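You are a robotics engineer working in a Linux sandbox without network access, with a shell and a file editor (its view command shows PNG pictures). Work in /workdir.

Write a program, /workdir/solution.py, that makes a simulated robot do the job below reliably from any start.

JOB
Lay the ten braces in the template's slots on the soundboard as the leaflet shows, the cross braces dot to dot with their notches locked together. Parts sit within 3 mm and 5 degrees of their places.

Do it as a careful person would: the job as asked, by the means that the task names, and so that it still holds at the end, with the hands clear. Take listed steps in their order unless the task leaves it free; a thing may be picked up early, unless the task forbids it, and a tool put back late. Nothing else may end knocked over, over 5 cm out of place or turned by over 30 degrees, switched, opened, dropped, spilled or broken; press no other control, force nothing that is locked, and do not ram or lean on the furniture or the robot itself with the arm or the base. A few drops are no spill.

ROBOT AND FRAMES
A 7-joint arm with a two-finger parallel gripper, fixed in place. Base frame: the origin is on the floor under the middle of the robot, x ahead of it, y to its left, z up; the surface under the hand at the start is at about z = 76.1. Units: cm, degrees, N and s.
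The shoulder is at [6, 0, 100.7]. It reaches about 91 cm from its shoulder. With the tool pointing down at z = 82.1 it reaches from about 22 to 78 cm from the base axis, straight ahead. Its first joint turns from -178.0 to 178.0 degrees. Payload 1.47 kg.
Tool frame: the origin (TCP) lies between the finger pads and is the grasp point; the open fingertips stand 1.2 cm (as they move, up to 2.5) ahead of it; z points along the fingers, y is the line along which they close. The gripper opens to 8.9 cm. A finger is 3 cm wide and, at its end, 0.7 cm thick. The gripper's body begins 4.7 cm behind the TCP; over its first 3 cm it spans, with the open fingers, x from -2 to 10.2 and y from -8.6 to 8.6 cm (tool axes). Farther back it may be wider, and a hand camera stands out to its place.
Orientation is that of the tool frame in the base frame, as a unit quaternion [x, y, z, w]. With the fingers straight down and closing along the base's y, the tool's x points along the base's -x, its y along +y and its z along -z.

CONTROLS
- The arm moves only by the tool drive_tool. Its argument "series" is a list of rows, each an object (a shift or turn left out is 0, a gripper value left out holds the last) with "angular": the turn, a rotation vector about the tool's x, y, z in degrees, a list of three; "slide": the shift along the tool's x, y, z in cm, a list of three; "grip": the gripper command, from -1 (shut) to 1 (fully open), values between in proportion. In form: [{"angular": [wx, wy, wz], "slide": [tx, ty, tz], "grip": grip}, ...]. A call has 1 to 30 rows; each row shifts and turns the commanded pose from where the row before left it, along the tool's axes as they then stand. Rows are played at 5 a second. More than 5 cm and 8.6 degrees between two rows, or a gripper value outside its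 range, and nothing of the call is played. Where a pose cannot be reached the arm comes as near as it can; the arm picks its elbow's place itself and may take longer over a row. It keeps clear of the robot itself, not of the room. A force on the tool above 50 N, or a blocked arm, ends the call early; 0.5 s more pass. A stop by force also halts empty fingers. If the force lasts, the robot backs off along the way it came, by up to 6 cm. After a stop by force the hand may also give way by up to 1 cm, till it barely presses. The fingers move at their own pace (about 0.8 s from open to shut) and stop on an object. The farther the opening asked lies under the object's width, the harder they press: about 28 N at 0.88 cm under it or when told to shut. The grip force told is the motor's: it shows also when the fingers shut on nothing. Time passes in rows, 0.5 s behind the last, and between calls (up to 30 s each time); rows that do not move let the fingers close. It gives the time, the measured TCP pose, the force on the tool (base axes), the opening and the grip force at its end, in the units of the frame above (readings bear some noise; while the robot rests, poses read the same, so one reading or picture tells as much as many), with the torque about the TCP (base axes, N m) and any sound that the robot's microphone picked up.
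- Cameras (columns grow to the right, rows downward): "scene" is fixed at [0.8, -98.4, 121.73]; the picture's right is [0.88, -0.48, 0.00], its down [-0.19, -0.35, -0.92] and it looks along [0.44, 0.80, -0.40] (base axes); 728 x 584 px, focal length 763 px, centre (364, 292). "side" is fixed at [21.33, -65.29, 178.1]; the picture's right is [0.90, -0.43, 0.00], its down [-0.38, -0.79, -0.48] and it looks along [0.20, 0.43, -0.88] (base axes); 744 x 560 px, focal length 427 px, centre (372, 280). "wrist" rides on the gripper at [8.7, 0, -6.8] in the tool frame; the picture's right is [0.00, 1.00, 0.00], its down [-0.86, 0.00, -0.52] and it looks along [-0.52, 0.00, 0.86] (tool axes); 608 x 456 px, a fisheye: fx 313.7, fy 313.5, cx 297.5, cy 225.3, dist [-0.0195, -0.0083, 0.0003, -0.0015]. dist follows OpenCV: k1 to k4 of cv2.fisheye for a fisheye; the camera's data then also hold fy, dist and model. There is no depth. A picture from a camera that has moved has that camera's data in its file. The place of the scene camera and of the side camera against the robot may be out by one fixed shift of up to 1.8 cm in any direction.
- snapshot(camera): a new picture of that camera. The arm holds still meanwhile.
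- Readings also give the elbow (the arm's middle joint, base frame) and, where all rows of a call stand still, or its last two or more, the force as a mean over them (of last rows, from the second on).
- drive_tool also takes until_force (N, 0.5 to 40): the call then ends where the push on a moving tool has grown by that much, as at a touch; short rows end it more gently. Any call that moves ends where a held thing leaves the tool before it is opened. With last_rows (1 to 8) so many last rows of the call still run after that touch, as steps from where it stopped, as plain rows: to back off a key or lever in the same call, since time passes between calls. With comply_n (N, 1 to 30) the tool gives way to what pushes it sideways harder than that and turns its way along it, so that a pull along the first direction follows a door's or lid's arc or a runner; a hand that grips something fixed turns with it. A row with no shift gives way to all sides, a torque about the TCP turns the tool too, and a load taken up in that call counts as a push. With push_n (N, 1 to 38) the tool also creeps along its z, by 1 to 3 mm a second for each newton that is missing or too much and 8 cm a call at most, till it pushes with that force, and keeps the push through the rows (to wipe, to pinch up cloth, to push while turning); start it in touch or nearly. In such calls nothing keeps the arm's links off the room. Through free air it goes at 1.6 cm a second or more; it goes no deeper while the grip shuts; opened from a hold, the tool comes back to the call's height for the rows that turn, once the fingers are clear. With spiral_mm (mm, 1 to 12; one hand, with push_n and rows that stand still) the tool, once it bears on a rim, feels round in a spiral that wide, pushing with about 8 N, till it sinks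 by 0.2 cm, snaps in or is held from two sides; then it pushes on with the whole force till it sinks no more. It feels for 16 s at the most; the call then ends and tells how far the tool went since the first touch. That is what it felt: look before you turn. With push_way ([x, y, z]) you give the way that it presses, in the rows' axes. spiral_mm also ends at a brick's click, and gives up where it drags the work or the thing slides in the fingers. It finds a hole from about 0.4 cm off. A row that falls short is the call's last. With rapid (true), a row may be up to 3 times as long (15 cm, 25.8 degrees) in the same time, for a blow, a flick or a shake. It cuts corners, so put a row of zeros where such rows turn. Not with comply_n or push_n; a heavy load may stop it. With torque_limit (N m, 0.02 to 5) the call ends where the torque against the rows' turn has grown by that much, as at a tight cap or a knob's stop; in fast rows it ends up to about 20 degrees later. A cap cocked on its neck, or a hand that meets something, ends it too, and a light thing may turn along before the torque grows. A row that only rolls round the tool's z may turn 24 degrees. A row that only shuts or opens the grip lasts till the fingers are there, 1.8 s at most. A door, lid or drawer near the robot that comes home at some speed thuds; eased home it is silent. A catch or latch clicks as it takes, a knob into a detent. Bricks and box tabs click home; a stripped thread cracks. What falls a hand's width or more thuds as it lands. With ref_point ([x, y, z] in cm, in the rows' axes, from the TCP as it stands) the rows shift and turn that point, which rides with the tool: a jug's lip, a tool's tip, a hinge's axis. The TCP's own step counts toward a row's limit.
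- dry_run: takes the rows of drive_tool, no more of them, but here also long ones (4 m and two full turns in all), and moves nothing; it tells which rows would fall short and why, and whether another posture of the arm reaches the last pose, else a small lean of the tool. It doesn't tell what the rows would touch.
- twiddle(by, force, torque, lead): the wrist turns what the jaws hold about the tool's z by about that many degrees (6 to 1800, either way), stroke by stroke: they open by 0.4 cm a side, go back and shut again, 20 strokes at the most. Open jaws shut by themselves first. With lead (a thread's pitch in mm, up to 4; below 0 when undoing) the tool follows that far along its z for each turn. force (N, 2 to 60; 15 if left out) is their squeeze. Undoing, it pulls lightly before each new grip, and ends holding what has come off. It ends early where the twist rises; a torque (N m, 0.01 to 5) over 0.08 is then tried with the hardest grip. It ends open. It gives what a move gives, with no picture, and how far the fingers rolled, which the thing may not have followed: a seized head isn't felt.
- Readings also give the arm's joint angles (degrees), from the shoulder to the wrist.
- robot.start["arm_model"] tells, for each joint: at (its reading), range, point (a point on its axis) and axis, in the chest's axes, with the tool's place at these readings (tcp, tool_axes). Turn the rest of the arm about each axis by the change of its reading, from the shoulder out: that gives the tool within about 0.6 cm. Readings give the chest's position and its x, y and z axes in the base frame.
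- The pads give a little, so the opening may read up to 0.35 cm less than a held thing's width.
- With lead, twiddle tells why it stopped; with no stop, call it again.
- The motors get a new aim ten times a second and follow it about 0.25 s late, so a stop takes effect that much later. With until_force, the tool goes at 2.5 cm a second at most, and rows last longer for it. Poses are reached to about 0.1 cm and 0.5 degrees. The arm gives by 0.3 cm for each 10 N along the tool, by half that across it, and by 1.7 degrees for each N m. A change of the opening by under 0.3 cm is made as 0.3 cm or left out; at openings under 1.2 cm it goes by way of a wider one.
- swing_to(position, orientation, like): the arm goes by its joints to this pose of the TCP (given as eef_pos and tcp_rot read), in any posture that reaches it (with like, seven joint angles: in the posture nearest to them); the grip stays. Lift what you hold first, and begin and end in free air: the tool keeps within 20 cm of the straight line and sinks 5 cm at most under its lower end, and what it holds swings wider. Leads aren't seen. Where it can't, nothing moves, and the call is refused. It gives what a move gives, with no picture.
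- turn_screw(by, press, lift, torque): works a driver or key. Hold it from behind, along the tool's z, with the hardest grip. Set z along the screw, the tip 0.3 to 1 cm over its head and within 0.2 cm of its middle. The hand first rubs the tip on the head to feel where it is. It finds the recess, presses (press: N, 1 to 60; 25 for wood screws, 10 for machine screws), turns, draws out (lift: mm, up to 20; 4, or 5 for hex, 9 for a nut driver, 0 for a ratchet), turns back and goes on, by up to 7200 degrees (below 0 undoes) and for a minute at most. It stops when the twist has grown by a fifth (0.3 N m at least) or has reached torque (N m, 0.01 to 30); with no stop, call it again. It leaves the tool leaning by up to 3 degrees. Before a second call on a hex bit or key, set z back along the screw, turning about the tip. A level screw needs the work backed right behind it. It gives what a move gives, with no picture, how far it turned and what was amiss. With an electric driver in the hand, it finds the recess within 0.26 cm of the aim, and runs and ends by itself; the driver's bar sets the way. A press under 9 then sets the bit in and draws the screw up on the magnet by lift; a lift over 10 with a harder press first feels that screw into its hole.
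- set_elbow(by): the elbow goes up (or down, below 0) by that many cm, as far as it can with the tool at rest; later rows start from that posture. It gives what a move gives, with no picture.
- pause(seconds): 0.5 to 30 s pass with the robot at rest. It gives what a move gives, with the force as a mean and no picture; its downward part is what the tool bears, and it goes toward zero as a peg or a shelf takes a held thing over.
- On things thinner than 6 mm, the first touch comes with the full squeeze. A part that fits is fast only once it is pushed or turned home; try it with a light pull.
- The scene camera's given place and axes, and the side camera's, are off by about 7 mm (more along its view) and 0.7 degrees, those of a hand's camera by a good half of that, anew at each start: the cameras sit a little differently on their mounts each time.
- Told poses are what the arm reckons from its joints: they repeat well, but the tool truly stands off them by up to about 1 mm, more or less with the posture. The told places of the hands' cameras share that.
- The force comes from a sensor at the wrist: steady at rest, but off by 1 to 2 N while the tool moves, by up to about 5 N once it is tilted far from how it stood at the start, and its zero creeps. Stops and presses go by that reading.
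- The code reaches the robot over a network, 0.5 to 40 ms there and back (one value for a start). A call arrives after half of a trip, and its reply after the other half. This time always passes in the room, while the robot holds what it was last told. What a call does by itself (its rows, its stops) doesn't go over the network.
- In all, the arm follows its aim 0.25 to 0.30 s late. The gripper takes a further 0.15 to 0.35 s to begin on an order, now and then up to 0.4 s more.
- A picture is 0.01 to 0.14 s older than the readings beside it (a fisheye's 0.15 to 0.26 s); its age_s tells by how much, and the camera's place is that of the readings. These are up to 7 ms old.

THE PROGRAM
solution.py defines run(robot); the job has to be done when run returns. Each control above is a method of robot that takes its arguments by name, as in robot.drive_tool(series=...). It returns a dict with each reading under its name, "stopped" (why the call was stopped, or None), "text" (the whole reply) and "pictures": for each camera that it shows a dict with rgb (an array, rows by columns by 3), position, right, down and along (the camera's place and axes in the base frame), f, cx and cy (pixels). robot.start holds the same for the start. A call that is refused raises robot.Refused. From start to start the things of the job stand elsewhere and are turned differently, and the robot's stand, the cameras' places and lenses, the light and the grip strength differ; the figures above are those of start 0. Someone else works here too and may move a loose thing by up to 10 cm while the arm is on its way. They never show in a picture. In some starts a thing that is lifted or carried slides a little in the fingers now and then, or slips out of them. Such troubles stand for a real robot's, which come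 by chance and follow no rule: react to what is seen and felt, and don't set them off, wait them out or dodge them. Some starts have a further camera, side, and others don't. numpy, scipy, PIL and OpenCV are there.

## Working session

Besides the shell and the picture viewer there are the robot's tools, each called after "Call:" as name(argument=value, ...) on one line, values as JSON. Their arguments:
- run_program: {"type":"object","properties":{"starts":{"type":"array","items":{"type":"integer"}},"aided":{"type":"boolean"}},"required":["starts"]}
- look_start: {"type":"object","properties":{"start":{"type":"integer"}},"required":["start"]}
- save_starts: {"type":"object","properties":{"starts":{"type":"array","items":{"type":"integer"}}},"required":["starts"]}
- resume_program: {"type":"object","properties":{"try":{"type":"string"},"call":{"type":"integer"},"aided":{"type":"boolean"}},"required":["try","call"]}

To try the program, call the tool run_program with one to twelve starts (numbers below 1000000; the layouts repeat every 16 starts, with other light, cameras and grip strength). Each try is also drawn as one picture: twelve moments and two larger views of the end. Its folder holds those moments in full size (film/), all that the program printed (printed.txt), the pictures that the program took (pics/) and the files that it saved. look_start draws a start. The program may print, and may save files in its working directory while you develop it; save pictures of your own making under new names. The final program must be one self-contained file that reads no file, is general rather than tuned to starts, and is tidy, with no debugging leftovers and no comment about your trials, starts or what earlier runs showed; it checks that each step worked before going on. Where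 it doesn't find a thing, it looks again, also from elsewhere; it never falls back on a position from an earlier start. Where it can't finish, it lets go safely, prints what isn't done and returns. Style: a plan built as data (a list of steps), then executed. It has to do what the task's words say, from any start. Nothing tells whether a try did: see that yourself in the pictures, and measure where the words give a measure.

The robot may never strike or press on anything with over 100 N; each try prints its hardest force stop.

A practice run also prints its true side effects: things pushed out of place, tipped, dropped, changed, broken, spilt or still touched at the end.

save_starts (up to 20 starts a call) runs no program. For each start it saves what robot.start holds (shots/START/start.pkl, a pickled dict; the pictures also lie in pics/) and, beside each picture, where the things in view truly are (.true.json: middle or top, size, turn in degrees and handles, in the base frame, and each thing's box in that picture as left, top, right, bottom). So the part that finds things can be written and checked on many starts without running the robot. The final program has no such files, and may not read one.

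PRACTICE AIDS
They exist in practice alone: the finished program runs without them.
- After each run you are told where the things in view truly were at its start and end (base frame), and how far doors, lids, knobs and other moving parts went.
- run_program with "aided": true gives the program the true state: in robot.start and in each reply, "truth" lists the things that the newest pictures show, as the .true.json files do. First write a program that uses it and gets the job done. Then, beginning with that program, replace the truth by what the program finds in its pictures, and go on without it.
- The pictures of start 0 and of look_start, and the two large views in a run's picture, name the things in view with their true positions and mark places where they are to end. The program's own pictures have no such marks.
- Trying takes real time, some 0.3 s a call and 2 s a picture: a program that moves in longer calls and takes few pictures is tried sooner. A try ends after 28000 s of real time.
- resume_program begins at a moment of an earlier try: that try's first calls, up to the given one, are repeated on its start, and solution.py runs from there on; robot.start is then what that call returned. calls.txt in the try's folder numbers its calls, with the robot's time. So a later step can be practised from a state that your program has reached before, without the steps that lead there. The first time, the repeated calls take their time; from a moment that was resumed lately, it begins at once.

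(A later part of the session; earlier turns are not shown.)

```bash
cd /workdir; cat dev/parts/e_job.py
```

```text
# ---------------------------------------------------------------- the job

CARRY_HEIGHT = 2.4
TOUCH = 3.0
SLOPE = 21
END_ALLOWANCE = 0.06
ON_FLOOR, IN_SLOT, IN_NOTCH = 0.12, 0.36, 0.9
TILTS = (0, 6, -6, 12, -12, 18, -18, 23, -23)


@dataclass
class Grasp:
    """A way to take a brace: the tool's pose, the fingers' opening and how the brace then sits in the hand.

    good tells that it can then be laid or, if it lies on its side, be stood up.
    """
    tool: np.ndarray
    gap: float
    in_hand: np.ndarray
    good: bool
    cost: float


def grasp_at(shape, brace, along, turn, pitch, roll, lean=None):
    """The grasp at that place along the brace; lean is the roll that it takes to stand up a lying one."""
    pitching, rolling = np.abs(np.sin(np.radians([pitch, roll])))
    high = shape.upright and abs(pitch) < 7
    tip = (0.75 if high else 0.3 if shape.upright else 0.12) + FINGER_HALF_WIDTH * pitching
    hand = tool_down(turn, pitch) @ rigid((0, 0, -FINGER_TIP))
    tool = brace @ rigid((along, 0, tip + (shape.width / 2 + (not high)) * rolling), (roll, 0, 0)) @ hand
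    in_hand = inverse(rigid((along, 0, tip + (not high) * rolling)) @ hand)
    if not shape.upright:
        good = roll == lean and abs(along) < 0.8 and abs(pitch) < 7
        cost = 0.5 * abs(along) + 0.2 * abs(pitch) + (0 if good else 3 + 0.5 * abs(roll))
        return Grasp(tool, shape.width + (0.5 if good else 1.1), in_hand, good, cost)
    mark = apply(inverse(CAMERA_IN_TOOL) @ in_hand, (DOT_AT if shape.dot else shape.length / 2, 0, 0.5))
    good = high and turn == 0 and -mark[1] / mark[2] < 0.76 and abs(along) < 3.1
    if shape is BLUE:
        good &= along < NOTCH_AT - 2.6
    best_along = 1.2 if shape in (WIDE, LONG_TONE) else 0
    cost = 4 * (not good) + 0.3 * abs(along - best_along) + 0.1 * abs(pitch) + 0.08 * abs(roll)
    return Grasp(tool, shape.width + 1.1, in_hand, good, cost)


def sits_well(kind, error):
    """Whether a brace that was sighted this far from its seat stands upright and level in it."""
    one_end_up = abs(np.radians(error[4])) * kind.length
    return np.all(np.abs(error[:4]) < (0.35, 0.3, 0.55, 5)) and one_end_up < 0.3


def backed_off(tool, by):
    return nudged(tool, (0, 0, -by, 0, 0, 0))


class Job:
    def __init__(self, robot):
        self.robot, self.arm = robot, Arm(robot)
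        self.mount_error = np.zeros(6)
        self.board = self.room = None
        self.sightings = []
        self.seated = {}
        self.held = self.in_hand = self.marks = None
        self.lost_at = None

    # ------------------------------------------------------------ moving

    def clearance(self, joints, gap):
        """The least room between the arm, with what it holds, and the walls or the leaflet."""
        if self.room is None:
            return np.inf
        centres, radii = self.arm.spheres(joints, gap)
        room = np.min(self.room.room_around(centres) - radii)
        if self.held:
            room = min(room, self.room.room_around(self.held_points(self.arm.forward(joints)[0])).min())
        return room

    def held_points(self, tool):
        return apply(tool @ self.in_hand, np.outer(np.linspace(-0.5, 0.5, 9), (self.held.length, 0, 0)))

    def headroom(self, joints):
        """How high the fingers, and what they hold, are over the tallest brace on the board."""
        tool = self.arm.forward(joints)[0]
        lowest = apply(tool, [(0, 0, FINGER_TIP)])
        if self.held:
            lowest = np.r_[lowest, self.held_points(tool)]
        return lowest[:, 2].min() - (USUAL_TOP if self.board is None else self.board[2, 3]) - 1.2

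    def least_margin(self, stops):
        """How near the arm comes to anything on its way through these postures, if that is under 2 cm."""
        return min(min(self.clearance(joints, self.arm.gap), 2.5 * self.headroom(joints), 2.0)
                   for first, second in zip(stops, stops[1:])
                   for joints in np.linspace(first, second, 3 + int(np.abs(second - first).max() / 5)))

    def route(self, goal):
        """Postures that lead to the goal clear of the room."""
        start = self.arm.joints

        def routes():
            yield [goal]
            middle = self.arm.forward((start + goal) / 2)[0]
            for by in (2, 5):
                yield [self.arm.posture(raised(middle, by)), goal]
            height = max(self.arm.forward(joints)[0][2, 3] for joints in (start, goal))
            free = self.arm.bearing(self.board[:, 3]) if self.board is not None else start[0]
            for radius, by in product((44, 34), (2, 10)):
                folded = self.arm.posture(level(*(self.arm.base + (radius, 0)), height + by, 0) @ DOWN)
                if folded is None:
                    continue
                first, last, *turning = (np.r_[bearing, folded[1:6], roll] for bearing, roll in (
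                    (start[0], start[6]), (goal[0], goal[6]), (free, start[6]), (free, goal[6])))
                yield from ([(first + last) / 2, goal], [first, goal], [last, goal], [first, last, goal],
                            [turning[0], turning[1], goal], [first, *turning, last, goal])

        wanted = min(self.least_margin([joints, joints]) for joints in (start, goal)) - 0.3
        best = (-np.inf, None)
        for route in routes():
            if all(joints is not None for joints in route):
                best = max(best, (self.least_margin([start, *route]), route), key=lambda pair: pair[0])
                if best[0] >= wanted:
                    break
        if best[0] < min(wanted, 0):
            raise Trouble("there is no free way for the arm")
        return best[1]

    def check(self, stopped, since):
        """Passes on why a move was stopped, unless the brace has slipped out since the tool was at that pose."""
        if self.held and self.arm.gap < 0.35:
            back = since[:3, 3] - self.arm.pose[:3, 3]
            self.held, self.lost_at = None, self.arm.pose[:3, 3] + unit(back) * min(8, np.linalg.norm(back))
            raise Trouble("it slipped out of the fingers")
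        return stopped

    def move(self, *poses, **how):
        since = self.arm.pose
        return self.check(self.arm.move(*poses, **how), since)

    def swing(self, joints):
        since = self.arm.pose
        stopped = self.check(self.arm.swing(joints), since)
        if stopped:
            raise Trouble(f"the arm was stopped on its way: {stopped}")

    def carry(self, joints):
        """Goes the way of a swing, but gently."""
        count = 2 + int(np.abs(joints - self.arm.joints).max() / 6)
        stopped = self.move(*(self.arm.forward(stop)[0] for stop in np.linspace(self.arm.joints, joints, count)[1:]), step=2.4)
        if stopped == FELL_SHORT:
            trace("fell short", self.arm.joints, joints)  # DEV
            self.swing(joints)
        elif stopped:
            raise Trouble(f"the arm was stopped on its way: {stopped}")

    def settle(self):
        self.check(self.arm.note(self.robot.pause(seconds=0.5)), self.arm.pose)

    def rise(self, height=CARRY_HEIGHT):
        """Lifts the hand, and what it holds, to at least this height over the template."""
        missing = height - 1.2 - self.headroom(self.arm.joints)
        if missing > 0.3:
            up = raised(self.arm.aim, missing)
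            self.move(up if self.arm.posture(up) is not None else backed_off(self.arm.aim, missing))

    def travel(self, pose):
        goal = self.arm.posture(pose)
        if goal is None:
            raise Trouble("it is out of reach")
        self.rise()
        for joints in self.route(goal):
            (self.carry if self.held else self.swing)(joints)
        self.settle()

    # ------------------------------------------------------------ looking

    def look(self):
        return View(self.robot.snapshot(camera="wrist")["pictures"]["wrist"], self.arm.gap, self.mount_error)

    def look_at(self, point, distance):
        """A view of the point from a pose that is reachable and clear of the room, or None."""
        bearing, options = self.arm.bearing(point), []
        for turn, pitch, roll in product((0, 45, -45, 90, -90), (30, 15, 45, 60, 0), (0, 20, -20)):
            tool = tool_down(bearing + turn, pitch, roll)
            tool[:3, 3] = point - apply(tool @ CAMERA_IN_TOOL, (0, 0, distance))
            options.append((abs(turn) / 6 + abs(pitch - 30) + abs(roll), len(options), tool))
        for _, _, tool in sorted(options):
            joints = self.arm.posture(tool)
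            if joints is not None and self.clearance(joints, FULL_GAP) > 3 and self.headroom(joints) > 3:
                self.travel(tool)
                self.arm.open_wide()
                return self.look()
        return None

    def views_over(self, board):
        """Views of the whole board from several sides, one after another."""
        bearing = self.arm.bearing(board[:, 3])
        for turn, pitch, height, inward in ((0, 28, 24, -1), (0, 0, 20, -4), (100, 12, 21, 2), (-100, 12, 21, 2)):
            self.travel(rigid((*(board[:2, 3] - inward * direction(bearing)), USUAL_TOP + height))
                        @ tool_down(bearing + turn, pitch))
            yield self.look()

    def find_board(self):
        """Finds the board, and from several sides of it how the wrist camera sits on the hand."""
        pictures = self.robot.start["pictures"]
        views = [View(pictures["wrist"], self.arm.gap)]
        fixed = [View(picture) for name, picture in pictures.items() if name != "wrist"]
        self.arm.open_wide()

        def guesses():
            yield rough_board(views[:1])
            yield rough_board(views[:1] + fixed)
            for turn in (0, -40, 40, -80, 80):
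                bearing = wrapped(self.arm.bearing(views[0].tool[:, 3]) + turn)
                self.travel(rigid((*(self.arm.base + 32 * direction(bearing)), USUAL_TOP + 32)) @ tool_down(bearing, 30))
                yield rough_board([self.look()])

        for guess in guesses():
            over, share = [], 0
            for view in [] if guess is None else self.views_over(guess):
                guess = guess if over else rough_board([view])
                if guess is None:
                    break
                over.append(view)
                guess, self.mount_error, share = fit_board(over, guess, self.mount_error)
                trace("board", guess[:3, 3], heading(guess), self.mount_error, share)  # DEV
            if share > 0.55:
                self.board = guess
                for view in views + over:
                    view.pose = nudged(view.told, self.mount_error)
                return views + over
            self.mount_error = np.zeros(6)
        raise Trouble("the template was not found")

    def survey(self, views):
        """Maps the table round the board and notes the braces on it."""
        for x, y in ((0, -16), (36, -6), (-36, -6)):
            self.room = map_room(views, self.board)
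            for share in (1, 0.8, 0.6, 0.4):
                view = self.look_at(apply(self.board, (share * x, share * y, -BOARD_HEIGHT)), 42)
                if view:
                    views.append(view)
                    break
        self.room = map_room(views, self.board)
        trace("room", self.room.table[:3, 3], heading(self.room.table), self.room.half_size, self.room.open_side, self.room.leaflet is not None and (self.room.leaflet[:3, 3], heading(self.room.leaflet)))  # DEV
        for view in views:
            self.note_braces(view)

    def note_braces(self, view):
        """Brings the list of loose braces up to date with what the view shows."""
        seated = self.braces_on_board(self.board)
        fresh, kept = sight_braces(view, self.board, self.room, seated), []
        for old in self.sightings:
            same = [new for new in fresh if new.overlaps(old, 2.5 if new.on_board or old.on_board else 1.3)]
            if not same:
                over_table, over_board, _ = backdrops(view, old.line(9, 0.8), self.board, self.room, seated)
                if np.mean(over_table | over_board) < 0.8:
                    kept.append(old)
            elif all(new.quality < old.quality and (new.cut or np.abs(offset(old.pose, new.pose)[:2]).max() < 1)
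                     for new in same):
                fresh = [new for new in fresh if new not in same]
                kept.append(old)
            else:
                for new in same:
                    new.tries, new.looked_at = max(new.tries, old.tries), new.looked_at or old.looked_at
                    if abs(new.length - old.length) < 1.5:
                        new.kind = old.kind
        self.sightings = kept + fresh
        trace("sightings", len(kept), " ".join(f"({s.pose[0, 3]:.1f},{s.pose[1, 3]:.1f},{heading(s.pose):.0f} L{s.length:.1f}{s.dot[:1]}{'c' * s.cut}{'B' * s.on_board})" for s in fresh))  # DEV

    def scan(self, point, distance):
        view = self.look_at(np.r_[point[:2], self.room.table[2, 3]], distance)
        if view:
            self.note_braces(view)

    def inspect(self, sighting):
        sighting.looked_at, sighting.quality = True, 0
        self.scan(sighting.pose[:, 3], 32)

    def candidates(self, kind):
        """The sightings that may be a brace of this kind, the first choice first."""
        here = self.arm.pose[:3, 3]
        return sorted((seen for seen in self.sightings if seen.misfit(kind) < 1 and seen.tries < 4),
                      key=lambda seen: (seen.tries // 2, not seen.on_board,
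                                        max(seen.misfit(kind), 0.5) + 0.002 * seen.distance(here)))

    def search(self, kind):
        """Looks over the table and the board till a promising brace of this kind is known."""
        near = self.arm.pose[:3, 3] if self.lost_at is None else self.lost_at
        if self.lost_at is not None:
            self.scan(self.lost_at, 36)
            self.lost_at = None
        x, y = (np.linspace(12 - half, half - 12, 1 + int(half / 13)) for half in self.room.half_size)
        places = sorted((apply(self.room.table, (*place, 0)) for place in product(x, y)),
                        key=lambda place: np.linalg.norm(place - near))
        places = [place for place in places if np.linalg.norm(place[:2] - self.arm.base) < 88]
        for _ in range(2 * len(places)):
            partial = [seen for seen in self.sightings if seen.cut and not seen.looked_at
                       and seen.length < kind.length + 1 and seen.dot in ("", kind.dot)]
            if any(seen.tries < 2 for seen in self.candidates(kind)) or not places:
                break
            if partial:
                self.inspect(min(partial, key=lambda seen: seen.distance(near)))
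            else:
                self.scan(places.pop(0), 36)

    # ------------------------------------------------------------ taking a brace

    def finger_room(self, grasp, own):
        """How much room the opened fingers have from the board and the other braces."""
        across = grasp.gap / 2 + 0.8
< truncated lines 309-448 >
... other things; two views tell how it runs."""
        seen = []
        for side in (8, -8):
            view = self.look_at(apply(sighting.pose, (0, side, 0)), 27)
            same = [new for new in (sight_braces(view, self.board, self.room, self.braces_on_board(self.board))
                                    if view else []) if new.overlaps(sighting, 3)]
            if not same:
                return
            seen.append(max(same, key=lambda new: new.length))
        start, end = triangulated(*sorted(seen, key=lambda new: -new.length))
        x, y, z = unit(end - start)
        middle = (start + end) / 2
        middle[2] = max(middle[2] - 0.65, self.room.table[2, 3])
        pose = level(*middle, np.degrees(np.arctan2(y, x))) @ rigid(turn=(0, -np.degrees(np.arcsin(z)), 0))
        trace("fallen", start, end)  # DEV
        shape = kind.on_its_side()
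        grasp = self.approach(shape, pose, sighting)
        self.arm.set_gap(grasp.gap)
        self.move(backed_off(grasp.tool, 4))
        if self.grip(shape, grasp):
            self.lift(sighting)

    def way_to_roll(self, rolls):
        """Postures in which the hand takes these rolls at one free place, low over the table if that can be."""
        middle, height = self.arm.bearing(self.board[:, 3]), self.room.table[2, 3] + 22
        spots = [np.r_[self.arm.base + radius * direction(middle + aside), height]
                 for radius, aside in product((44, 50), range(-50, 51, 10))]

        def cost(spot):
            over_board = beyond_outline(apply(inverse(self.board), spot)) < 7
            return np.linalg.norm(spot - self.arm.pose[:3, 3]) + 100 * (over_board or self.room.edge_distances(spot).min() < 10)

        for spot in sorted(spots, key=cost):
            way = [self.arm.posture(rigid(spot) @ tool_down(self.arm.bearing(spot), 0, roll)) for roll in rolls]
            if all(joints is not None for joints in way) and self.least_margin(way) >= 2:
                return way
        raise Trouble("there is no room to turn it over")

    def stand_up(self, kind, top_side):
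        """Turns upright a brace that is held aslant by its foot and its top.

        The hand rolls till it points a little upward, with the foot on the lower finger. When the
        fingers open a little, the brace tips over onto that finger, and they shut on its sides.
        """
        way = self.way_to_roll(-top_side * np.array([0, 30, 60, 85, 90 + SLOPE]))
        self.travel(self.arm.forward(way[0])[0])
        for joints in way[1:]:
            self.carry(joints)
        self.settle()
        trace("up", self.arm.gap, np.degrees(np.arcsin(self.arm.pose[2, :3])), self.arm.joints)  # DEV
        self.look()  # DEV
        self.arm.set_gap(np.hypot(kind.width, kind.height) + 0.35)
        self.arm.set_gap(0)
        trace("turned", self.arm.gap)  # DEV
        self.look()  # DEV
        if self.arm.gap < kind.width + 0.15:
            self.in_hand = self.in_hand @ rigid((0, 0, kind.width))
        for joints in way[-2::-1]:
            self.carry(joints)

    def set_down(self, kind):
        """Puts the held brace on a free place of the table where it is easy to take."""
        here = self.arm.pose @ self.in_hand
        body = np.outer(np.linspace(-0.5, 0.5, 3 + int(kind.length)), (kind.length, 0, 0))
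        span = np.arange(-60, 61, 3)
        places = sorted(product(span, span, (0, 30, -30, 60, -60, 90, -90, 135, -135)),
                        key=lambda place: np.hypot(*place[:2]) + abs(place[2]) / 6)
        for x, y, turn in places:
            brace = level(here[0, 3] + x, here[1, 3] + y, self.room.table[2, 3], heading(here) + turn)
            points = apply(brace, body)
            if (not 30 < np.linalg.norm(brace[:2, 3] - self.arm.base) < 68
                    or self.room.edge_distances(points).min() < 4 or self.room.room_around(points).min() < 4
                    or beyond_outline(apply(inverse(self.board), points)).min() < BASE_RIM + 3
                    or any(other.distance(points).min() < 3.5 for other in self.sightings)):
                continue
            tool = brace @ inverse(self.in_hand)
            postures = [self.arm.posture(raised(tool, by)) for by in (0, BOARD_HEIGHT + CARRY_HEIGHT + 1)]
            if any(joints is None or self.clearance(joints, 2) < 1.5 for joints in postures):
                continue
            grasp = self.plan_grasp(kind, brace, tilts=(0,))
            if grasp and grasp.cost < 1.5:
                break
        else:
            raise Trouble("there is no free place on the table")
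        trace("set down", brace[:3, 3], heading(brace))  # DEV
        self.travel(raised(tool, BOARD_HEIGHT + CARRY_HEIGHT + 1))
        if not self.move(raised(tool, 2), step=0.5, force=TOUCH):
            self.move(raised(tool, -1), step=0.15, force=TOUCH)
        trace("set", offset(tool, self.arm.pose))  # DEV
        self.sightings.append(Sighting(brace, kind.length, quality=0))
        self.let_go()

    def fetch(self, kind):
        """Ends with a brace of this kind in the hand, held so that it can be laid."""
        for _ in range(8):
            self.search(kind)
            if not self.candidates(kind):
                break
            sighting = self.candidates(kind)[0]
            sighting.tries += 1
            if sighting.on_board or sighting.tries > 2:
                self.take_fallen(kind, sighting)
            elif self.take(kind, sighting):
                for other in self.sightings:
                    other.tries = 0
                return
            if self.held:
                self.set_down(kind)
            elif sighting.kind in (None, kind):
                self.inspect(sighting)
        for sighting in self.sightings:
            sighting.tries, sighting.kind = 0, None
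        raise Trouble("it was not found, or could not be taken")

    def empty_hand(self, kind):
        """Puts down what the hand holds: on a free place, or else gently right where it is."""
        try:
            if self.held:
                self.set_down(kind)
        except Trouble as trouble:
            print(f"The {kind.name}: {trouble}.")
        if self.held:
            self.arm.move(raised(self.arm.aim, self.room.table[2, 3] - self.arm.aim[2, 3]), step=0.4, force=TOUCH)
            self.lost_at = self.arm.pose[:3, 3]
            self.let_go()

    # ------------------------------------------------------------ laying a brace

    def braces_on_board(self, board):
        return [(step.kind, board @ pose) for step, pose in self.seated.items()]

    def board_as_seen(self, views, others=()):
        """The board's pose as the last of these views, all taken close together, has it."""
        def track(index, view):
            braces = self.braces_on_board(self.board) + list(others)
            if self.held:
                braces.append((self.held, view.tool @ self.in_hand))

            def place(values):
                slack = values[6 + 6 * index:12 + 6 * index] if view is not views[-1] else np.zeros(6)
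                return view.pose @ inverse(nudged(view.pose, slack)) @ nudged(self.board, values)
            return view, visible_template(view, self.board, braces), place

        spread = [0.12] * 3 + [0.15] * 3 + ([0.015] * 3 + [0.04] * 3) * (len(views) - 1)
        values, miss = fit_edges([track(index, view) for index, view in enumerate(views)], spread, (5, 3, 2, 1.5))
        trace("board seen", values[:6], len(miss), round(np.mean(miss < 1), 2))  # DEV
        return nudged(self.board, values)

    def seat_of(self, step):
        """Where the brace is to end, in the board's frame; the blue one goes by the red one's notch."""
        seat = slot_pose(step)
        if step.kind is BLUE:
            notch = apply(inverse(seat) @ self.seated[PLAN[0]], (NOTCH_AT, 0, 0))
            seat = seat @ rigid((np.clip(notch[0] - NOTCH_AT, -0.05, 0.05), np.clip(notch[1] / 2, -0.03, 0.03), 0))
        return seat

    def choose_seat(self, step):
        """The seat with the hand turned the easier way, and an offset beside it from which to look."""
        options = []
        asides = [(-5, 0)] if step.kind is FINGER else [(0, 2.2), (0, -2.2)]
        for turn, aside in product([0] if step.kind.dot else [0, 180], asides):
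            seat = self.seat_of(step) @ level(0, 0, 0, turn)
            beside = rigid((*aside, SLOT_DEPTH + CARRY_HEIGHT))
            postures = [self.arm.posture(self.board @ pose @ inverse(self.in_hand)) for pose in (seat, seat @ beside)]
            if all(joints is not None for joints in postures):
                room = min(self.clearance(joints, 2) for joints in postures)
                options.append((max(0, 2 - room) + abs(postures[0][6]) / 180, len(options), seat, beside))
        if not options:
            raise Trouble("its slot is out of reach")
        return min(options)[2:]

    def line_up(self, seat, hover, first_view):
        """Brings the held brace to just over its seat by sight; gives the board's pose as seen from there."""
        for corrections_left in (3, 2, 1, 0):
            view = self.look()
            if not self.still_in_place(view):
                raise Trouble("it has slid in the fingers")
            board = self.board_as_seen([first_view, view])
            error = offset(board @ seat, view.tool @ self.in_hand)
            trace("hover error", error)  # DEV
            at_ends = abs(error[1]) + abs(np.radians(error[5])) * self.held.length / 2
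            if abs(error[0]) < 0.06 and at_ends < 0.07 or not corrections_left:
                return board
            wanted = raised(board @ seat, hover) @ inverse(self.in_hand)
            self.move(wanted @ inverse(view.tool) @ self.arm.aim, step=0.5, force=5)

    def put_in(self, seat):
        """Lowers the lined-up brace till it bears, and feels for the slot; gives how high over its seat it ends.

        A brace that has sunk in the fingers is in truth lower than that.
        """
        def height():
            return offset(self.board @ seat, self.arm.pose @ self.in_hand)[2]

        self.move(raised(self.arm.aim, -height() - 0.3), step=0.1, force=TOUCH)
        trace("DOWN", self.held.name, 0, offset(self.board @ seat, self.arm.pose @ self.in_hand), self.arm.reading["ft_force"])  # DEV
        for size in (2, 3, 3):
            before, since = height(), self.arm.pose
            if before < ON_FLOOR:
                break
            self.check(self.arm.feel_for_opening(size), since)
            trace("spiral", offset(self.board @ seat, self.arm.pose @ self.in_hand), self.arm.reading["ft_force"])  # DEV
            if size > 2 and before - 0.08 < height() < IN_SLOT:
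                break
        return height()

    def lay(self, step):
        """Puts the held brace into its slot; tells whether it was felt to reach the slot's floor."""
        kind = step.kind
        seat, beside = self.choose_seat(step)
        hover, deep_enough = (kind.height / 2 + 1.1, IN_NOTCH) if kind is BLUE else (SLOT_DEPTH + 0.4, IN_SLOT)
        self.travel(self.board @ seat @ beside @ inverse(self.in_hand))
        first_view = self.look()
        board = self.board_as_seen([first_view])
        self.move(raised(board @ seat, SLOT_DEPTH + CARRY_HEIGHT) @ inverse(self.in_hand))
        for _ in range(2):
            self.move(raised(board @ seat, hover) @ inverse(self.in_hand), step=0.5, force=5)
            board = self.line_up(seat, hover, first_view)
            height = self.put_in(seat)
            if height < deep_enough:
                break
            self.move(raised(self.arm.aim, hover + 0.3), step=0.5)
        else:
            raise Trouble("it did not go into its slot")
        self.let_go()
        self.move(backed_off(self.arm.aim, 3.2))
        view = self.look()
        board = self.board_as_seen([view], [(kind, board @ seat)])
        pose, shares = fit_brace(view, kind, board @ seat, (0.3, 0.1, 0.01, 15, FIXED, 1), (12, 7, 4, 2, 2))
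        trace("seated", offset(board @ seat, pose), shares)  # DEV
        if shares["side"] < 0.6 or not sits_well(kind, offset(board @ seat, pose)):
            self.lost_at = pose[:3, 3]
            raise Trouble("it did not stay upright in its slot")
        self.seated[step] = inverse(board) @ pose
        return height < ON_FLOOR

    # ------------------------------------------------------------ the whole

    def verify(self):
        """Looks at the board from several sides and forgets each brace that does not sit well in its slot."""
        self.rise()
        self.arm.open_wide()
        views = list(self.views_over(self.board))
        boards = [self.board_as_seen([view]) for view in views]
        for step in list(self.seated):
            def track(view, seat):
                return view, brace_edges(view, step.kind, seat), lambda values: nudged(seat, values)

            tracks = [track(view, board @ slot_pose(step)) for view, board in zip(views, boards)]
            change, miss = fit_edges(tracks, (0.3, 0.1, 0.3, 15, 3, 1), (6, 3, 2))
            trace("verify", step.kind.name, change, len(miss), round(np.mean(miss < 1.5), 2))  # DEV
            if np.mean(miss < 1.5) < 0.7 or not sits_well(step.kind, change):
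                print(f"The {step.kind.name} does not sit well in its slot.")
                self.lost_at = (self.board @ self.seated.pop(step))[:3, 3]

    def steps_left(self):
        return [step for step in PLAN if step not in self.seated]

    def attempt(self, step):
        """Fetches and lays the step's brace; tells whether that went beyond doubt."""
        trace("=====", step.kind.name, self.arm.reading["time_s"])  # DEV
        try:
            self.fetch(step.kind)
            return self.lay(step)
        except Trouble as trouble:
            print(f"The {step.kind.name}: {trouble}.")
            trace("TROUBLE", trouble)  # DEV
            self.empty_hand(step.kind)
            return False

    def work(self):
        """Always takes up the first step that is not done, and checks the board after any doubt and at the end."""
        tries = Counter()
        while self.steps_left():
            step = self.steps_left()[0]
            tries[step] += 1
            if tries[step] > 7:
                raise Trouble(f"the {step.kind.name} could not be laid")
            sure = self.attempt(step)
            if self.seated and not (sure and self.steps_left()):
                self.verify()

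    def withdraw(self):
        """Leaves the hand empty and out of the way."""
        if self.held:
            self.empty_hand(self.held)
        self.rise(10)


def run(robot):
    job = Job(robot)
    try:
        job.survey(job.find_board())
        job.work()
    except (Trouble, robot.Refused) as trouble:
        print(f"Stopping: {trouble}.")
    job.withdraw()
    missing = [step.kind.name for step in job.steps_left()]
    print("Not laid: " + ", ".join(missing) + "." if missing else "All ten braces sit in their slots.")
```

```bash
cd /workdir; sed -n 305,452p dev/parts/e_job.py
```

```text
    def finger_room(self, grasp, own):
        """How much room the opened fingers have from the board and the other braces."""
        across = grasp.gap / 2 + 0.8
        points = apply(grasp.tool, [(x, y, FINGER_TIP) for x in (-1.5, 0, 1.5) for y in (-across, across)])
        others = [other for other in self.sightings if other is not own]
        lowest = points[:, 2].min() - self.board[2, 3]
        rooms = [np.inf]
        if lowest < -1.0:
            rooms.append(beyond_outline(apply(inverse(self.board), points)).min() - BASE_RIM)
        elif lowest < 1.2:
            others += [Sighting(pose, seated.length) for seated, pose in self.braces_on_board(self.board)]
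        return min(rooms + [other.distance(points).min() - 0.5 for other in others])

    def plan_grasp(self, shape, brace, own=None, lean=None, tilts=TILTS):
        """The best grasp that the arm reaches clear of the room, or None."""
        flat = shape.length / 2 - shape.taper
        alongs = [along for along in (0, 0.6, 1.2, 2.2, 3, 4.5, 6, 7.5) if along <= flat - 0.6]
        alongs += [-along for along in alongs if along]
        if shape is RED:
            alongs = [along for along in alongs if abs(along - NOTCH_AT) > 1.5]
        sides = [(brace, 0), (brace, 180) if shape.dot or lean else (brace @ level(0, 0, 0, 180), 0)]
        rolls = [roll for roll in tilts if abs(roll) <= 18] + ([lean] if lean else [])
        grasps = [grasp_at(shape, pose, along, turn, pitch, roll, lean)
                  for (pose, turn), along, pitch, roll in product(sides, alongs, tilts, rolls)
                  if np.hypot(pitch, roll) < 26]
        best = None
        for grasp in sorted(grasps, key=lambda grasp: grasp.cost):
            if best and grasp.cost >= best.cost:
                break
            postures = [self.arm.posture(grasp.tool)]
            if postures[0] is None:
                continue
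            postures.append(self.arm.posture(backed_off(grasp.tool, 10)))
            if postures[1] is None:
                continue
            room = min(self.clearance(joints, grasp.gap) for joints in postures)
            fingers, twist = self.finger_room(grasp, own), abs(postures[0][6])
            grasp.cost += (2 * max(0, 2 - room) + 100 * (room < 0.3) + 6 * max(0, 0.6 - fingers) + 20 * (fingers < 0)
                           + 0.05 * max(0, twist - 135) + 0.002 * twist)
            if best is None or grasp.cost < best.cost:
                best = grasp
        return best if best and best.cost < 100 else None

    def approach(self, shape, pose, sighting, lean=None):
        """Brings the hand to 10 cm over the best grasp of the shape, which it gives."""
        grasp = self.plan_grasp(shape, pose, sighting, lean)
        if grasp is None:
            raise Trouble("the hand cannot get at it")
        trace("grasp", round(grasp.cost, 2), grasp.good, offset(DOWN, grasp.in_hand), offset(grasp.tool @ grasp.in_hand, pose)[3:], self.arm.posture(grasp.tool))  # DEV
        change = np.abs(offset(self.arm.aim, backed_off(grasp.tool, 10)))
        if change[:3].max() > 3.5 or change[3:].max() > 15:
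            self.travel(backed_off(grasp.tool, 10))
        return grasp

    def grip(self, shape, grasp):
        """Goes down to the grasp and shuts the fingers; tells whether they hold something."""
        if shape.upright:
            blocked = self.move(backed_off(grasp.tool, 2), grasp.tool, step=0.4, force=5)
        else:
            blocked = self.move(backed_off(grasp.tool, 2.2), step=0.5, force=5)
            if not blocked and self.move(backed_off(grasp.tool, -0.5), step=0.1, force=TOUCH) and not grasp.good:
                self.move(backed_off(self.arm.aim, 0.12))
        if not blocked:
            self.arm.set_gap(0)
        trace("closed", blocked, self.arm.gap, offset(grasp.tool, self.arm.pose), self.arm.reading["ft_force"])  # DEV
        if blocked or self.arm.gap < 0.45:
            self.move(backed_off(grasp.tool, 10))
            return False
        x, _, z = offset(grasp.tool, self.arm.pose)[:3]
        self.held, self.in_hand, self.marks = shape, inverse(rigid((x, 0, z))) @ grasp.in_hand, None
        return True

    def lift(self, sighting):
        self.sightings.remove(sighting)
        self.move(backed_off(self.arm.aim, 1), step=0.5)
        self.rise()

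    def let_go(self):
        self.held = None
        self.arm.set_gap(max(1.35, self.arm.gap + 0.6))
        self.move(backed_off(self.arm.aim, 1.8), step=0.5)

    def note_marks(self, view):
        """Notes just how the part of the brace that sticks out of the fingers looks, while it is still on the table."""
        pose = view.tool @ self.in_hand
        edges = brace_edges(view, self.held, pose)
        edges = edges.only(apply(self.in_hand, edges.points)[:, 0] > FINGER_HALF_WIDTH)
        change, miss = fit_edges([(view, edges, lambda values: nudged(pose, values))],
                                 (0.2, 0.1, FIXED, FIXED, FIXED, 0.2), (5, 3, 2, 2))
        trace("held", change, shares_of(edges, miss))  # DEV
        self.in_hand = nudged(self.in_hand, change) @ rigid((0 if self.held.dot else END_ALLOWANCE, 0, 0))
        self.marks = traced_edges(view, edges, view.tool @ self.in_hand)

    def still_in_place(self, view):
        """Whether the brace sits in the fingers as it was taken, or has at most sunk a little."""
        pose = view.tool @ self.in_hand
        for spread, reaches in (([FIXED] * 6, (2,)), ((0.04, 0.02, 0.3, FIXED, 1, 0.1), (6, 3, 2))):
            change, miss = fit_edges([(view, self.marks, lambda values: nudged(pose, values))], spread, reaches)
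            trace("  same" if len(reaches) == 1 else "  slid", change, shares_of(self.marks, miss))  # DEV
            if min(shares_of(self.marks, miss).values(), default=0) > 0.5:
                return abs(change[0]) < 0.15 and abs(change[2]) < 0.35 and abs(change[4]) < 2.5
        return False

    def take(self, kind, sighting):
        """Picks up the sighted brace if it stands or lies on the table; tells whether it can be laid like this."""
        grasp = self.approach(kind, sighting.pose, sighting)
        self.arm.set_gap(grasp.gap + 1.5)
        view = self.look()
        brace = identify(view, kind, sighting)
        others = [other for other in KINDS if other is not kind and sighting.misfit(other) < 1]
        if brace is None:
            sighting.kind = next((other for other in others if identify(view, other, sighting) is not None), None)
            return False
        shape, lean, sighting.pose = kind, None, brace
        if brace[2, 2] < 0.7:
            shape, way = kind.on_its_side(), np.sign(brace[2, 1])
            lean = way * np.degrees(np.arcsin((kind.width - 0.2) / (kind.height + 1)))
            sighting.pose = brace @ inverse(toppling(kind, way))
        sighting.length, sighting.cut = kind.length, False
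        grasp = self.approach(shape, sighting.pose, sighting, lean)
        self.arm.set_gap(grasp.gap)
        if self.move(backed_off(grasp.tool, 6), backed_off(grasp.tool, 2.5)):
            raise Trouble("the hand did not get to it")
        again, shares = fit_on_table(self.look(), kind, brace, 0.2)
        if shares["side"] < 0.6:
            self.move(backed_off(grasp.tool, 10))
            return False
        grasp.tool = again @ inverse(brace) @ grasp.tool
        if not self.grip(shape, grasp):
            return False
        if abs(self.arm.gap - shape.width) > (0.12 if shape.upright else 0.35):
            sighting.kind = next((other for other in others if abs(self.arm.gap - other.width) < 0.1), None)
            self.let_go()
            return False
        if grasp.good and shape.upright:
            self.note_marks(self.look())
        self.lift(sighting)
        if grasp.good and not shape.upright:
            self.stand_up(kind, np.sign(grasp.tool[:3, 1] @ brace[:3, 2]))
        return grasp.good and shape.upright

    def take_fallen(self, kind, sighting):
        """Picks up a brace that rests on other things; two views tell how it runs."""
        seen = []
        for side in (8, -8):
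            view = self.look_at(apply(sighting.pose, (0, side, 0)), 27)
            same = [new for new in (sight_braces(view, self.board, self.room, self.braces_on_board(self.board))
```

```bash
cd /workdir; cat dev/parts/c_room.py
```

```text
# ---------------------------------------------------------------- finding things

GREEN = 0.08
SIGHT_HEIGHT = 1.1


def ground_grid(middle, reach, cell, z):
    span = np.arange(-reach, reach + cell / 2, cell)
    x, y = np.meshgrid(middle[0] + span, middle[1] + span)
    return np.stack([x, y, np.full_like(x, z)], -1)


def best_place(grid, maps, pattern, reach, turns):
    """Where and how turned a pattern best matches maps of the grid; gives (score, pose)."""
    local = ground_grid((0, 0), reach, grid[0, 1, 0] - grid[0, 0, 0], 0)
    best = (-np.inf, None)
    for turn in turns:
        kernels = pattern(apply(level(0, 0, 0, -turn), local))
        score = sum(cv2.filter2D(values.astype(np.float32), -1, kernel.astype(np.float32),
                                 borderType=cv2.BORDER_CONSTANT) for values, kernel in zip(maps, kernels))
        cell = np.unravel_index(np.argmax(score), score.shape)
        if score[cell] > best[0]:
            best = (score[cell], level(*grid[cell], turn))
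    return best


def contrast(inside, outside):
    return inside / inside.sum() - outside / outside.sum()


def rough_board(views):
    """The board's pose to about a centimetre, or None."""
    grid = ground_grid((0, 0), 85, 0.5, USUAL_TOP - 0.3)
    solid, warm, count = np.zeros((3, *grid.shape[:2]))
    for view in views:
        seen = view.sees(grid)
        red, _, blue = np.moveaxis(view.sample(cv2.GaussianBlur(view.rgb, (0, 0), 1.0), grid), -1, 0)
        solid += seen * np.where(view.sample(view.greenness(), grid) > GREEN, -0.5, 0.5)
        warm += seen * np.clip(3 * (red - blue) / (red + blue + 10), 0, 1)
        count += seen

    def pattern(points):
        out = beyond_outline(points)
        hole = np.hypot(points[..., 0] - HOLE[0], points[..., 1]) < HOLE[2]
        dark = (out < -0.5) & ~hole
        return (contrast(out < SOUNDBOARD_RIM, (out > BASE_RIM) & (out < BASE_RIM + 2.5)),
                contrast((out > 0) & (out < SOUNDBOARD_RIM), dark) + 0.5 * contrast(hole, dark))

    maps = [solid / np.maximum(count, 1), warm / np.maximum(count, 1)]
    _, pose = best_place(grid, maps, pattern, 28, range(0, 360, 6))
    score, pose = best_place(grid, maps, pattern, 28, heading(pose) + np.arange(-4, 5))
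    return raised(pose, 0.3) if score > 0.7 else None


def fit_board(views, board, mount_error):
    """The board's pose and the wrist camera's mounting error that explain all views together.

    Also gives the share of the template's edges that were found in the worst view.
    """
    def track(index, view):
        def place(values):
            camera = nudged(nudged(view.told, mount_error + values[4:10]), values[10 + 6 * index:16 + 6 * index])
            return view.pose @ inverse(camera) @ board @ level(*values[:4])
        return view, visible_template(view, board), place

    tracks = [track(index, view) for index, view in enumerate(views)]
    slack = [0.03] * 3 + [0.06] * 3
    values, miss = fit_edges(tracks, [2, 2, 1, 4] + [0.5] * 6 + slack * len(views), (14, 9, 5, 3, 2, 1.5))
    shares = np.split(miss < 1, np.cumsum([len(edges.points) for _, edges, _ in tracks])[:-1])
    return board @ level(*values[:4]), mount_error + values[4:10], min(share.mean() for share in shares)


@dataclass
class Room:
    """The table, the walls round it and the leaflet, whose frame has y pointing backward."""
    table: np.ndarray
    half_size: np.ndarray
    open_side: int
    leaflet: np.ndarray = None

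    def edge_distances(self, points):
        local = apply(inverse(self.table), points)[..., :2]
        return np.concatenate([self.half_size - local, self.half_size + local], -1)

    def room_around(self, points):
        """How far points are from the walls and the leaflet."""
        room = np.delete(self.edge_distances(points), self.open_side, -1).min(-1)
        if self.leaflet is None:
            return room
        x, y, z = np.moveaxis(apply(inverse(self.leaflet), points), -1, 0)
        cos, sin = direction(LEAFLET_LEAN)
        beside = np.abs(x) - LEAFLET_WIDTH / 2
        before = np.maximum(z * sin - y * cos, z - LEAFLET_HEIGHT)
        outside = np.hypot(np.maximum(beside, 0), np.maximum(before, 0))
        return np.minimum(room, outside + np.minimum(np.maximum(beside, before), 0))

    def behind_leaflet(self, eye, points):
        if self.leaflet is None:
            return np.zeros(points.shape[:-1], bool)
        eye, points = apply(inverse(self.leaflet), eye), apply(inverse(self.leaflet), points)
        hidden = np.zeros(points.shape[:-1], bool)
        for z in np.linspace(0, LEAFLET_HEIGHT, 14):
            at = ray_at(eye, points, z)
            front = z * np.tan(np.radians(LEAFLET_LEAN)) - 1
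            hidden |= ((z < eye[2]) & (np.abs(at[..., 0]) < LEAFLET_WIDTH / 2 + 1 + 0.08 * z)
                       & (at[..., 1] > front) & (at[..., 1] < LEAFLET_DEPTH + 1))
        return hidden


def map_room(views, board):
    """Finds the table by its green, and the leaflet as the patch on it where no green is seen."""
    z = board[2, 3] - BOARD_HEIGHT
    grid = ground_grid(board[:2, 3], 90, 0.4, z)
    green, seen = np.zeros((2, *grid.shape[:2]), bool)
    for view in views:
        visible = view.sees(grid) & (unit(view.pose[:3, 3] - grid)[..., 2] > 0.35)
        green |= visible & (view.sample(view.greenness(), grid) > GREEN)
        seen |= visible
    green = cv2.morphologyEx(green.astype(np.uint8), cv2.MORPH_OPEN, np.ones((3, 3))) > 0
    on_board = beyond_outline(apply(inverse(board), grid)) < BASE_RIM + 0.5
    _, labels = cv2.connectedComponents((green | on_board).astype(np.uint8))
    table_top = labels == labels[len(labels) // 2, len(labels) // 2]
    middle, size, turn = cv2.minAreaRect(grid[table_top & green][:, :2].astype(np.float32))
    room = Room(level(*middle, z, turn), np.array(size) / 2, 0)
    room.open_side = int(np.argmin(room.edge_distances(np.zeros(3))))

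    def pattern(points):
        x, y = np.abs(points[..., 0]) - LEAFLET_WIDTH / 2, points[..., 1]
        inside = (x < 0) & (y > 0) & (y < 6)
        return [contrast(inside & (y < 2), (x < 0) & (y < 0) & (y > -2))
                + contrast(inside & (x > -2), (x > 0) & (x < 2) & (y > 0) & (y < 6)),
                inside / inside.sum()]

    known = seen & ~on_board & (room.edge_distances(grid).min(-1) > 1)
    covered = np.where(green, -0.5, 0.5) * known
    facing = np.degrees(np.arctan2(board[1, 3], board[0, 3])) - 90
    _, pose = best_place(grid, [covered, covered], pattern, 24, facing + np.arange(-75, 76, 5))
    score, pose = best_place(grid, [covered, covered], pattern, 24, heading(pose) + np.arange(-3, 4))
    room.leaflet = pose if score > 1.2 else None
    return room


@dataclass(eq=False)
class Sighting:
    """A loose brace as a picture from eye showed it; cut tells that part of it may have been hidden."""
    pose: np.ndarray
    length: float
    dot: str = ""
    cut: bool = False
    on_board: bool = False
    eye: np.ndarray = None
    quality: float = 1.0
    looked_at: bool = False
    kind: Kind = None
    tries: int = 0

    def line(self, count=2, share=1.0):
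        """Points along the brace, at the height at which it was sighted."""
        return apply(self.pose, np.outer(np.linspace(-share, share, count), (self.length / 2, 0, 0)) + (0, 0, SIGHT_HEIGHT))

    def distance(self, points):
        local = apply(inverse(self.pose), points)
        return np.hypot(np.maximum(np.abs(local[..., 0]) - self.length / 2, 0), local[..., 1])

    def overlaps(self, other, within):
        return min(self.distance(other.line(3, 0.6)).max(), other.distance(self.line(3, 0.6)).max()) < within

    def misfit(self, kind):
        """How badly this fits the kind of brace; under 1 it is worth a try."""
        if self.kind not in (None, kind) or self.dot not in ("", kind.dot) or self.cut and not self.looked_at:
            return np.inf
        missing = kind.length - self.length
        if self.cut:
            return 0.7 + max(0.5 * missing / kind.length, -0.2 * missing)
        return abs(missing) / (1.2 + 0.04 * kind.length) + 0.3 * (self.dot != kind.dot)


def ray_at(eye, points, z):
    """Where the lines of sight to the points pass the height z."""
    return points + (eye - points) * ((z - points[..., 2]) / (eye[2] - points[..., 2]))[..., None]


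def backdrops(view, points, board, room, seated):
    """Which points the view shows against the bare table, against the bare board, and against its dark template."""
    eye, to_board = view.pose[:3, 3], inverse(board)
    visible = view.sees(points) & (unit(eye - points)[..., 2] > 0.6) & ~room.behind_leaflet(eye, points)
    table = visible.copy()
    for height in (0, 1, 2):
        at = ray_at(eye, points, room.table[2, 3] + height)
        table &= (beyond_outline(apply(to_board, at)) > BASE_RIM + 0.4) & (room.edge_distances(at).min(-1) > 1.2)
    on_board = visible & (beyond_outline(apply(to_board, ray_at(eye, points, board[2, 3] - 0.8))) < BASE_RIM - 0.4)
    at = ray_at(eye, points, board[2, 3])
    for kind, pose in seated:
        on_board[on_board] = ~hidden_by(view, at[on_board], kind, pose, 0.3)
    local = apply(to_board, at)
    x, y = local[..., 0], np.abs(local[..., 1])
    (near, narrow), (far, wide) = BRIDGE_PLATE[:2]
    plate = (x > near - 0.3) & (x < far + 0.3) & (y < np.interp(x, (near, far), (narrow, wide)) + 0.45)
    hole = np.hypot(x - HOLE[0], y) < HOLE[2] + 0.3
    return table, on_board, on_board & (beyond_outline(local) < -0.3) & ~hole & ~plate


def strips(grid, mask, clear):
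    """Splits a mask into straight strips, which may run on through places that are not clear.

    Gives the ends of each, its cells, and whether it ends at such a place.
    """
    cell, left = grid[0, 1, 0] - grid[0, 0, 0], mask.copy()
    while True:
        count, labels, sizes, _ = cv2.connectedComponentsWithStats(left.astype(np.uint8))
        if count < 2 or sizes[1:, 4].max() * cell ** 2 < 0.9:
            return
        blob = labels == 1 + np.argmax(sizes[1:, 4])
        points = grid[blob][:, :2]
        if np.linalg.eigvalsh(np.cov(points.T))[0] > 0.5:
            across = points @ direction(np.arange(0, 180, 2))
            votes = [np.convolve(np.bincount(((row - row.min()) / 0.2).astype(int), minlength=9), np.bartlett(9), "same")
                     for row in across.T]
            best = int(np.argmax([row.max() for row in votes]))
            points = points[np.abs(across[:, best] - across[:, best].min() - 0.2 * np.argmax(votes[best]) - 0.1) < 1]
        axis = np.linalg.eigh(np.cov(points.T))[1][:, 1]
        frame = level(*points.mean(0), grid[0, 0, 2], np.degrees(np.arctan2(axis[1], axis[0])))
        along, across, _ = np.moveaxis(apply(inverse(frame), grid), -1, 0)
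        band = np.abs(across) < 1.1
        hidden = np.sort(along[~clear & (np.abs(across) < 0.45)])
        wood = np.sort(along[mask & band])
        breaks = [k for k in np.nonzero(np.diff(wood) > 0.7)[0]
                  if wood[k + 1] - wood[k] > 10
                  or np.diff(np.r_[wood[k], hidden[(hidden > wood[k]) & (hidden < wood[k + 1])], wood[k + 1]]).max() > 0.7]
        runs = np.split(wood, np.array(breaks, int) + 1)
        first, last = max(runs, key=lambda run: np.sum(blob & band & (along >= run[0]) & (along <= run[-1])))[[0, -1]]
        cells = mask & band & (along >= first) & (along <= last)
        cut = any(np.any(np.abs(hidden - end) < 0.5) for end in (first, last))
        if last - first > 1.5 and np.sum(cells & left) > 0.5 * np.sum(cells):
            yield apply(frame, [(first, 0, 0), (last, 0, 0)]), cells, cut
        left &= ~((np.abs(across) < 1.5) & (along > first - 0.5) & (along < last + 0.5))


def brace_colours(view, grid, table, board, template):
    """Which cells of the grid have the colour of a brace, and which that of either dot."""
    red, green, blue = np.moveaxis(view.sample(cv2.GaussianBlur(view.rgb, (0, 0), 0.6), grid), -1, 0)

    def light_on(plain):
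        plain = plain.astype(np.float32)
        return cv2.blur(green * plain, (61, 61)) / (cv2.blur(plain, (61, 61)) + 1e-4)

    light = light_on(table & (view.sample(view.greenness(), grid) > GREEN))
    dots = {"red": table & (red > 1.6 * green + 10), "blue": table & (blue > 1.15 * np.maximum(red, green) + 10)}
    wood = table & (red > 0.95 * green) & (red > 1.12 * blue) & (red > 1.05 * light) | dots["red"] | dots["blue"]
    if template.sum() > 200:
        warm = red > 1.15 * np.median(red[template] / (blue[template] + 1)) * blue
        paleness = green / (red + 1) / np.median(green[template] / (red[template] + 1))
        brightness = green / (light_on(template & ~warm) + 1)
        on_wood = board & warm & (paleness > 0.965) & (brightness > 2.2)
        wood |= template & warm & (paleness > 0.8) & (brightness > 1.35)
        wood |= cv2.morphologyEx(on_wood.astype(np.uint8), cv2.MORPH_OPEN, np.ones((3, 3))) > 0
    return wood, dots


def sight_braces(view, board, room, seated):
    """The loose braces that a view shows on the table and on the board."""
    eye, z = view.pose[:3, 3], room.table[2, 3]
    reach = 1.3 * (eye[2] - z)
    grid = ground_grid(eye, reach, reach / 300, z + SIGHT_HEIGHT)
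    over_table, over_board, over_template = backdrops(view, grid, board, room, seated)
    wood, dots = brace_colours(view, grid, over_table, over_board, over_template)
    sightings = []
    for ends, cells, cut in strips(grid, wood, over_table | over_board):
        on_board = bool(np.sum(cells & over_board) > 0.05 * np.sum(cells))
        dot = next((name for name, spot in dots.items() if np.sum(spot & cells) > 2), "")
        if dot and (grid[dots[dot] & cells].mean(0) - ends.mean(0)) @ (ends[1] - ends[0]) < 0:
            ends = ends[::-1]
        if on_board:
            ends = ray_at(eye, ends, board[2, 3] + SIGHT_HEIGHT)
        middle, span = ends.mean(0) - (0, 0, SIGHT_HEIGHT), ends[1] - ends[0]
        quality = (eye[2] - z) / np.linalg.norm(eye - middle) ** 2 * (0.1 if cut else 1)
        sightings.append(Sighting(level(*middle, np.degrees(np.arctan2(span[1], span[0]))), np.linalg.norm(span),
                                  dot, cut, on_board, eye, quality))
    return sightings


def triangulated(first, second):
    """The ends of a brace that was sighted from two sides."""
    start, end = second.line()
    normal = np.cross(start - second.eye, end - second.eye)
    rays = first.line() - first.eye
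    return first.eye + rays * ((second.eye - first.eye) @ normal / (rays @ normal))[:, None]


def shares_of(edges, miss, side_limit=1.0):
    """For each sort of edge, the share of its points that fit."""
    return {str(tag): float(np.mean(miss[edges.tags == tag] < (side_limit if tag == "side" else 1.5)))
            for tag in set(edges.tags)}


def fit_brace(view, kind, pose, spread, reaches):
    """Refines a brace's pose; also gives, for each sort of edge in view, the share that fits."""
    for stage in (reaches[:-1], reaches[-1:]):
        edges = brace_edges(view, kind, pose)
        if np.sum(edges.tags == "side") < 8:
            return pose, {"side": 0.0}
        change, miss = fit_edges([(view, edges, lambda values, start=pose: nudged(start, values))], spread, stage)
        pose = nudged(pose, change)
    return pose, shares_of(edges, miss, 1.0 if pose[2, 2] > 0.7 else 1.5)


def guesses_at(sighting, kind):
    """How a brace of this kind may lie or stand where it was sighted."""
    slack = (kind.length - sighting.length) / 2
    places = [sighting.pose @ rigid((shift, 0, 0)) for shift in ((slack, -slack) if slack > 0.4 else (0,))]
    return ([place @ toppling(kind, way) for place in places for way in (1, -1)]
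            + [place @ level(0, 0, 0, turn) for turn in ((0, 180) if kind.dot else (0,)) for place in places])


def fit_on_table(view, kind, guess, within):
    """Shifts and turns a standing or lying brace on the table, by about so many cm, till it fits the view."""
    spread = (within, within, FIXED, FIXED, FIXED, 5 * within)
    if guess[2, 2] < 0.7:
        spread = (within, FIXED, within, FIXED, 5 * within, FIXED)
    pose, shares = fit_brace(view, kind, guess, spread, (12, 7, 4, 2, 2))
    if guess[2, 2] > 0.7 or shares.get("taper", 0) > 0.3: trace("  identify", kind.name, guess[2, 2] > 0.7, pose[:3, 3], round(heading(pose), 2), shares)  # DEV
    return pose, shares


def identify(view, kind, sighting):
    """The pose of the sighted brace if it is of this kind and stands or lies on the table, else None."""
    for guess in guesses_at(sighting, kind):
        pose, shares = fit_on_table(view, kind, guess, 1.0)
        shape_fits = shares.get("dot", 1) if guess[2, 2] > 0.7 else shares.get("taper", 0)
        if shares["side"] > 0.7 and shape_fits > 0.55:
            edges = brace_edges(view, kind, pose)
            found = find_edges(view, edges.moved(pose), 4)[0]
            ends = [max(shares[tag], found[edges.tags == tag].mean()) > 0.5 for tag in ("front", "back") if tag in shares]
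            if all(ends) and (ends or "dot" in shares):
                return pose
    return None


def traced_edges(view, edges, pose):
    """Those of the edges that the view shows, each moved to just where it shows it."""
    found, at, across = find_edges(view, edges.moved(pose), 2.5)
    here, outward = (np.sum((view.pixels(apply(pose, edges.points + step * edges.normals)) - at) * across, 1)
                     for step in (0, 0.01))
    return replace(edges, points=edges.points + (0.01 * here / (here - outward))[:, None] * edges.normals).only(found)
```

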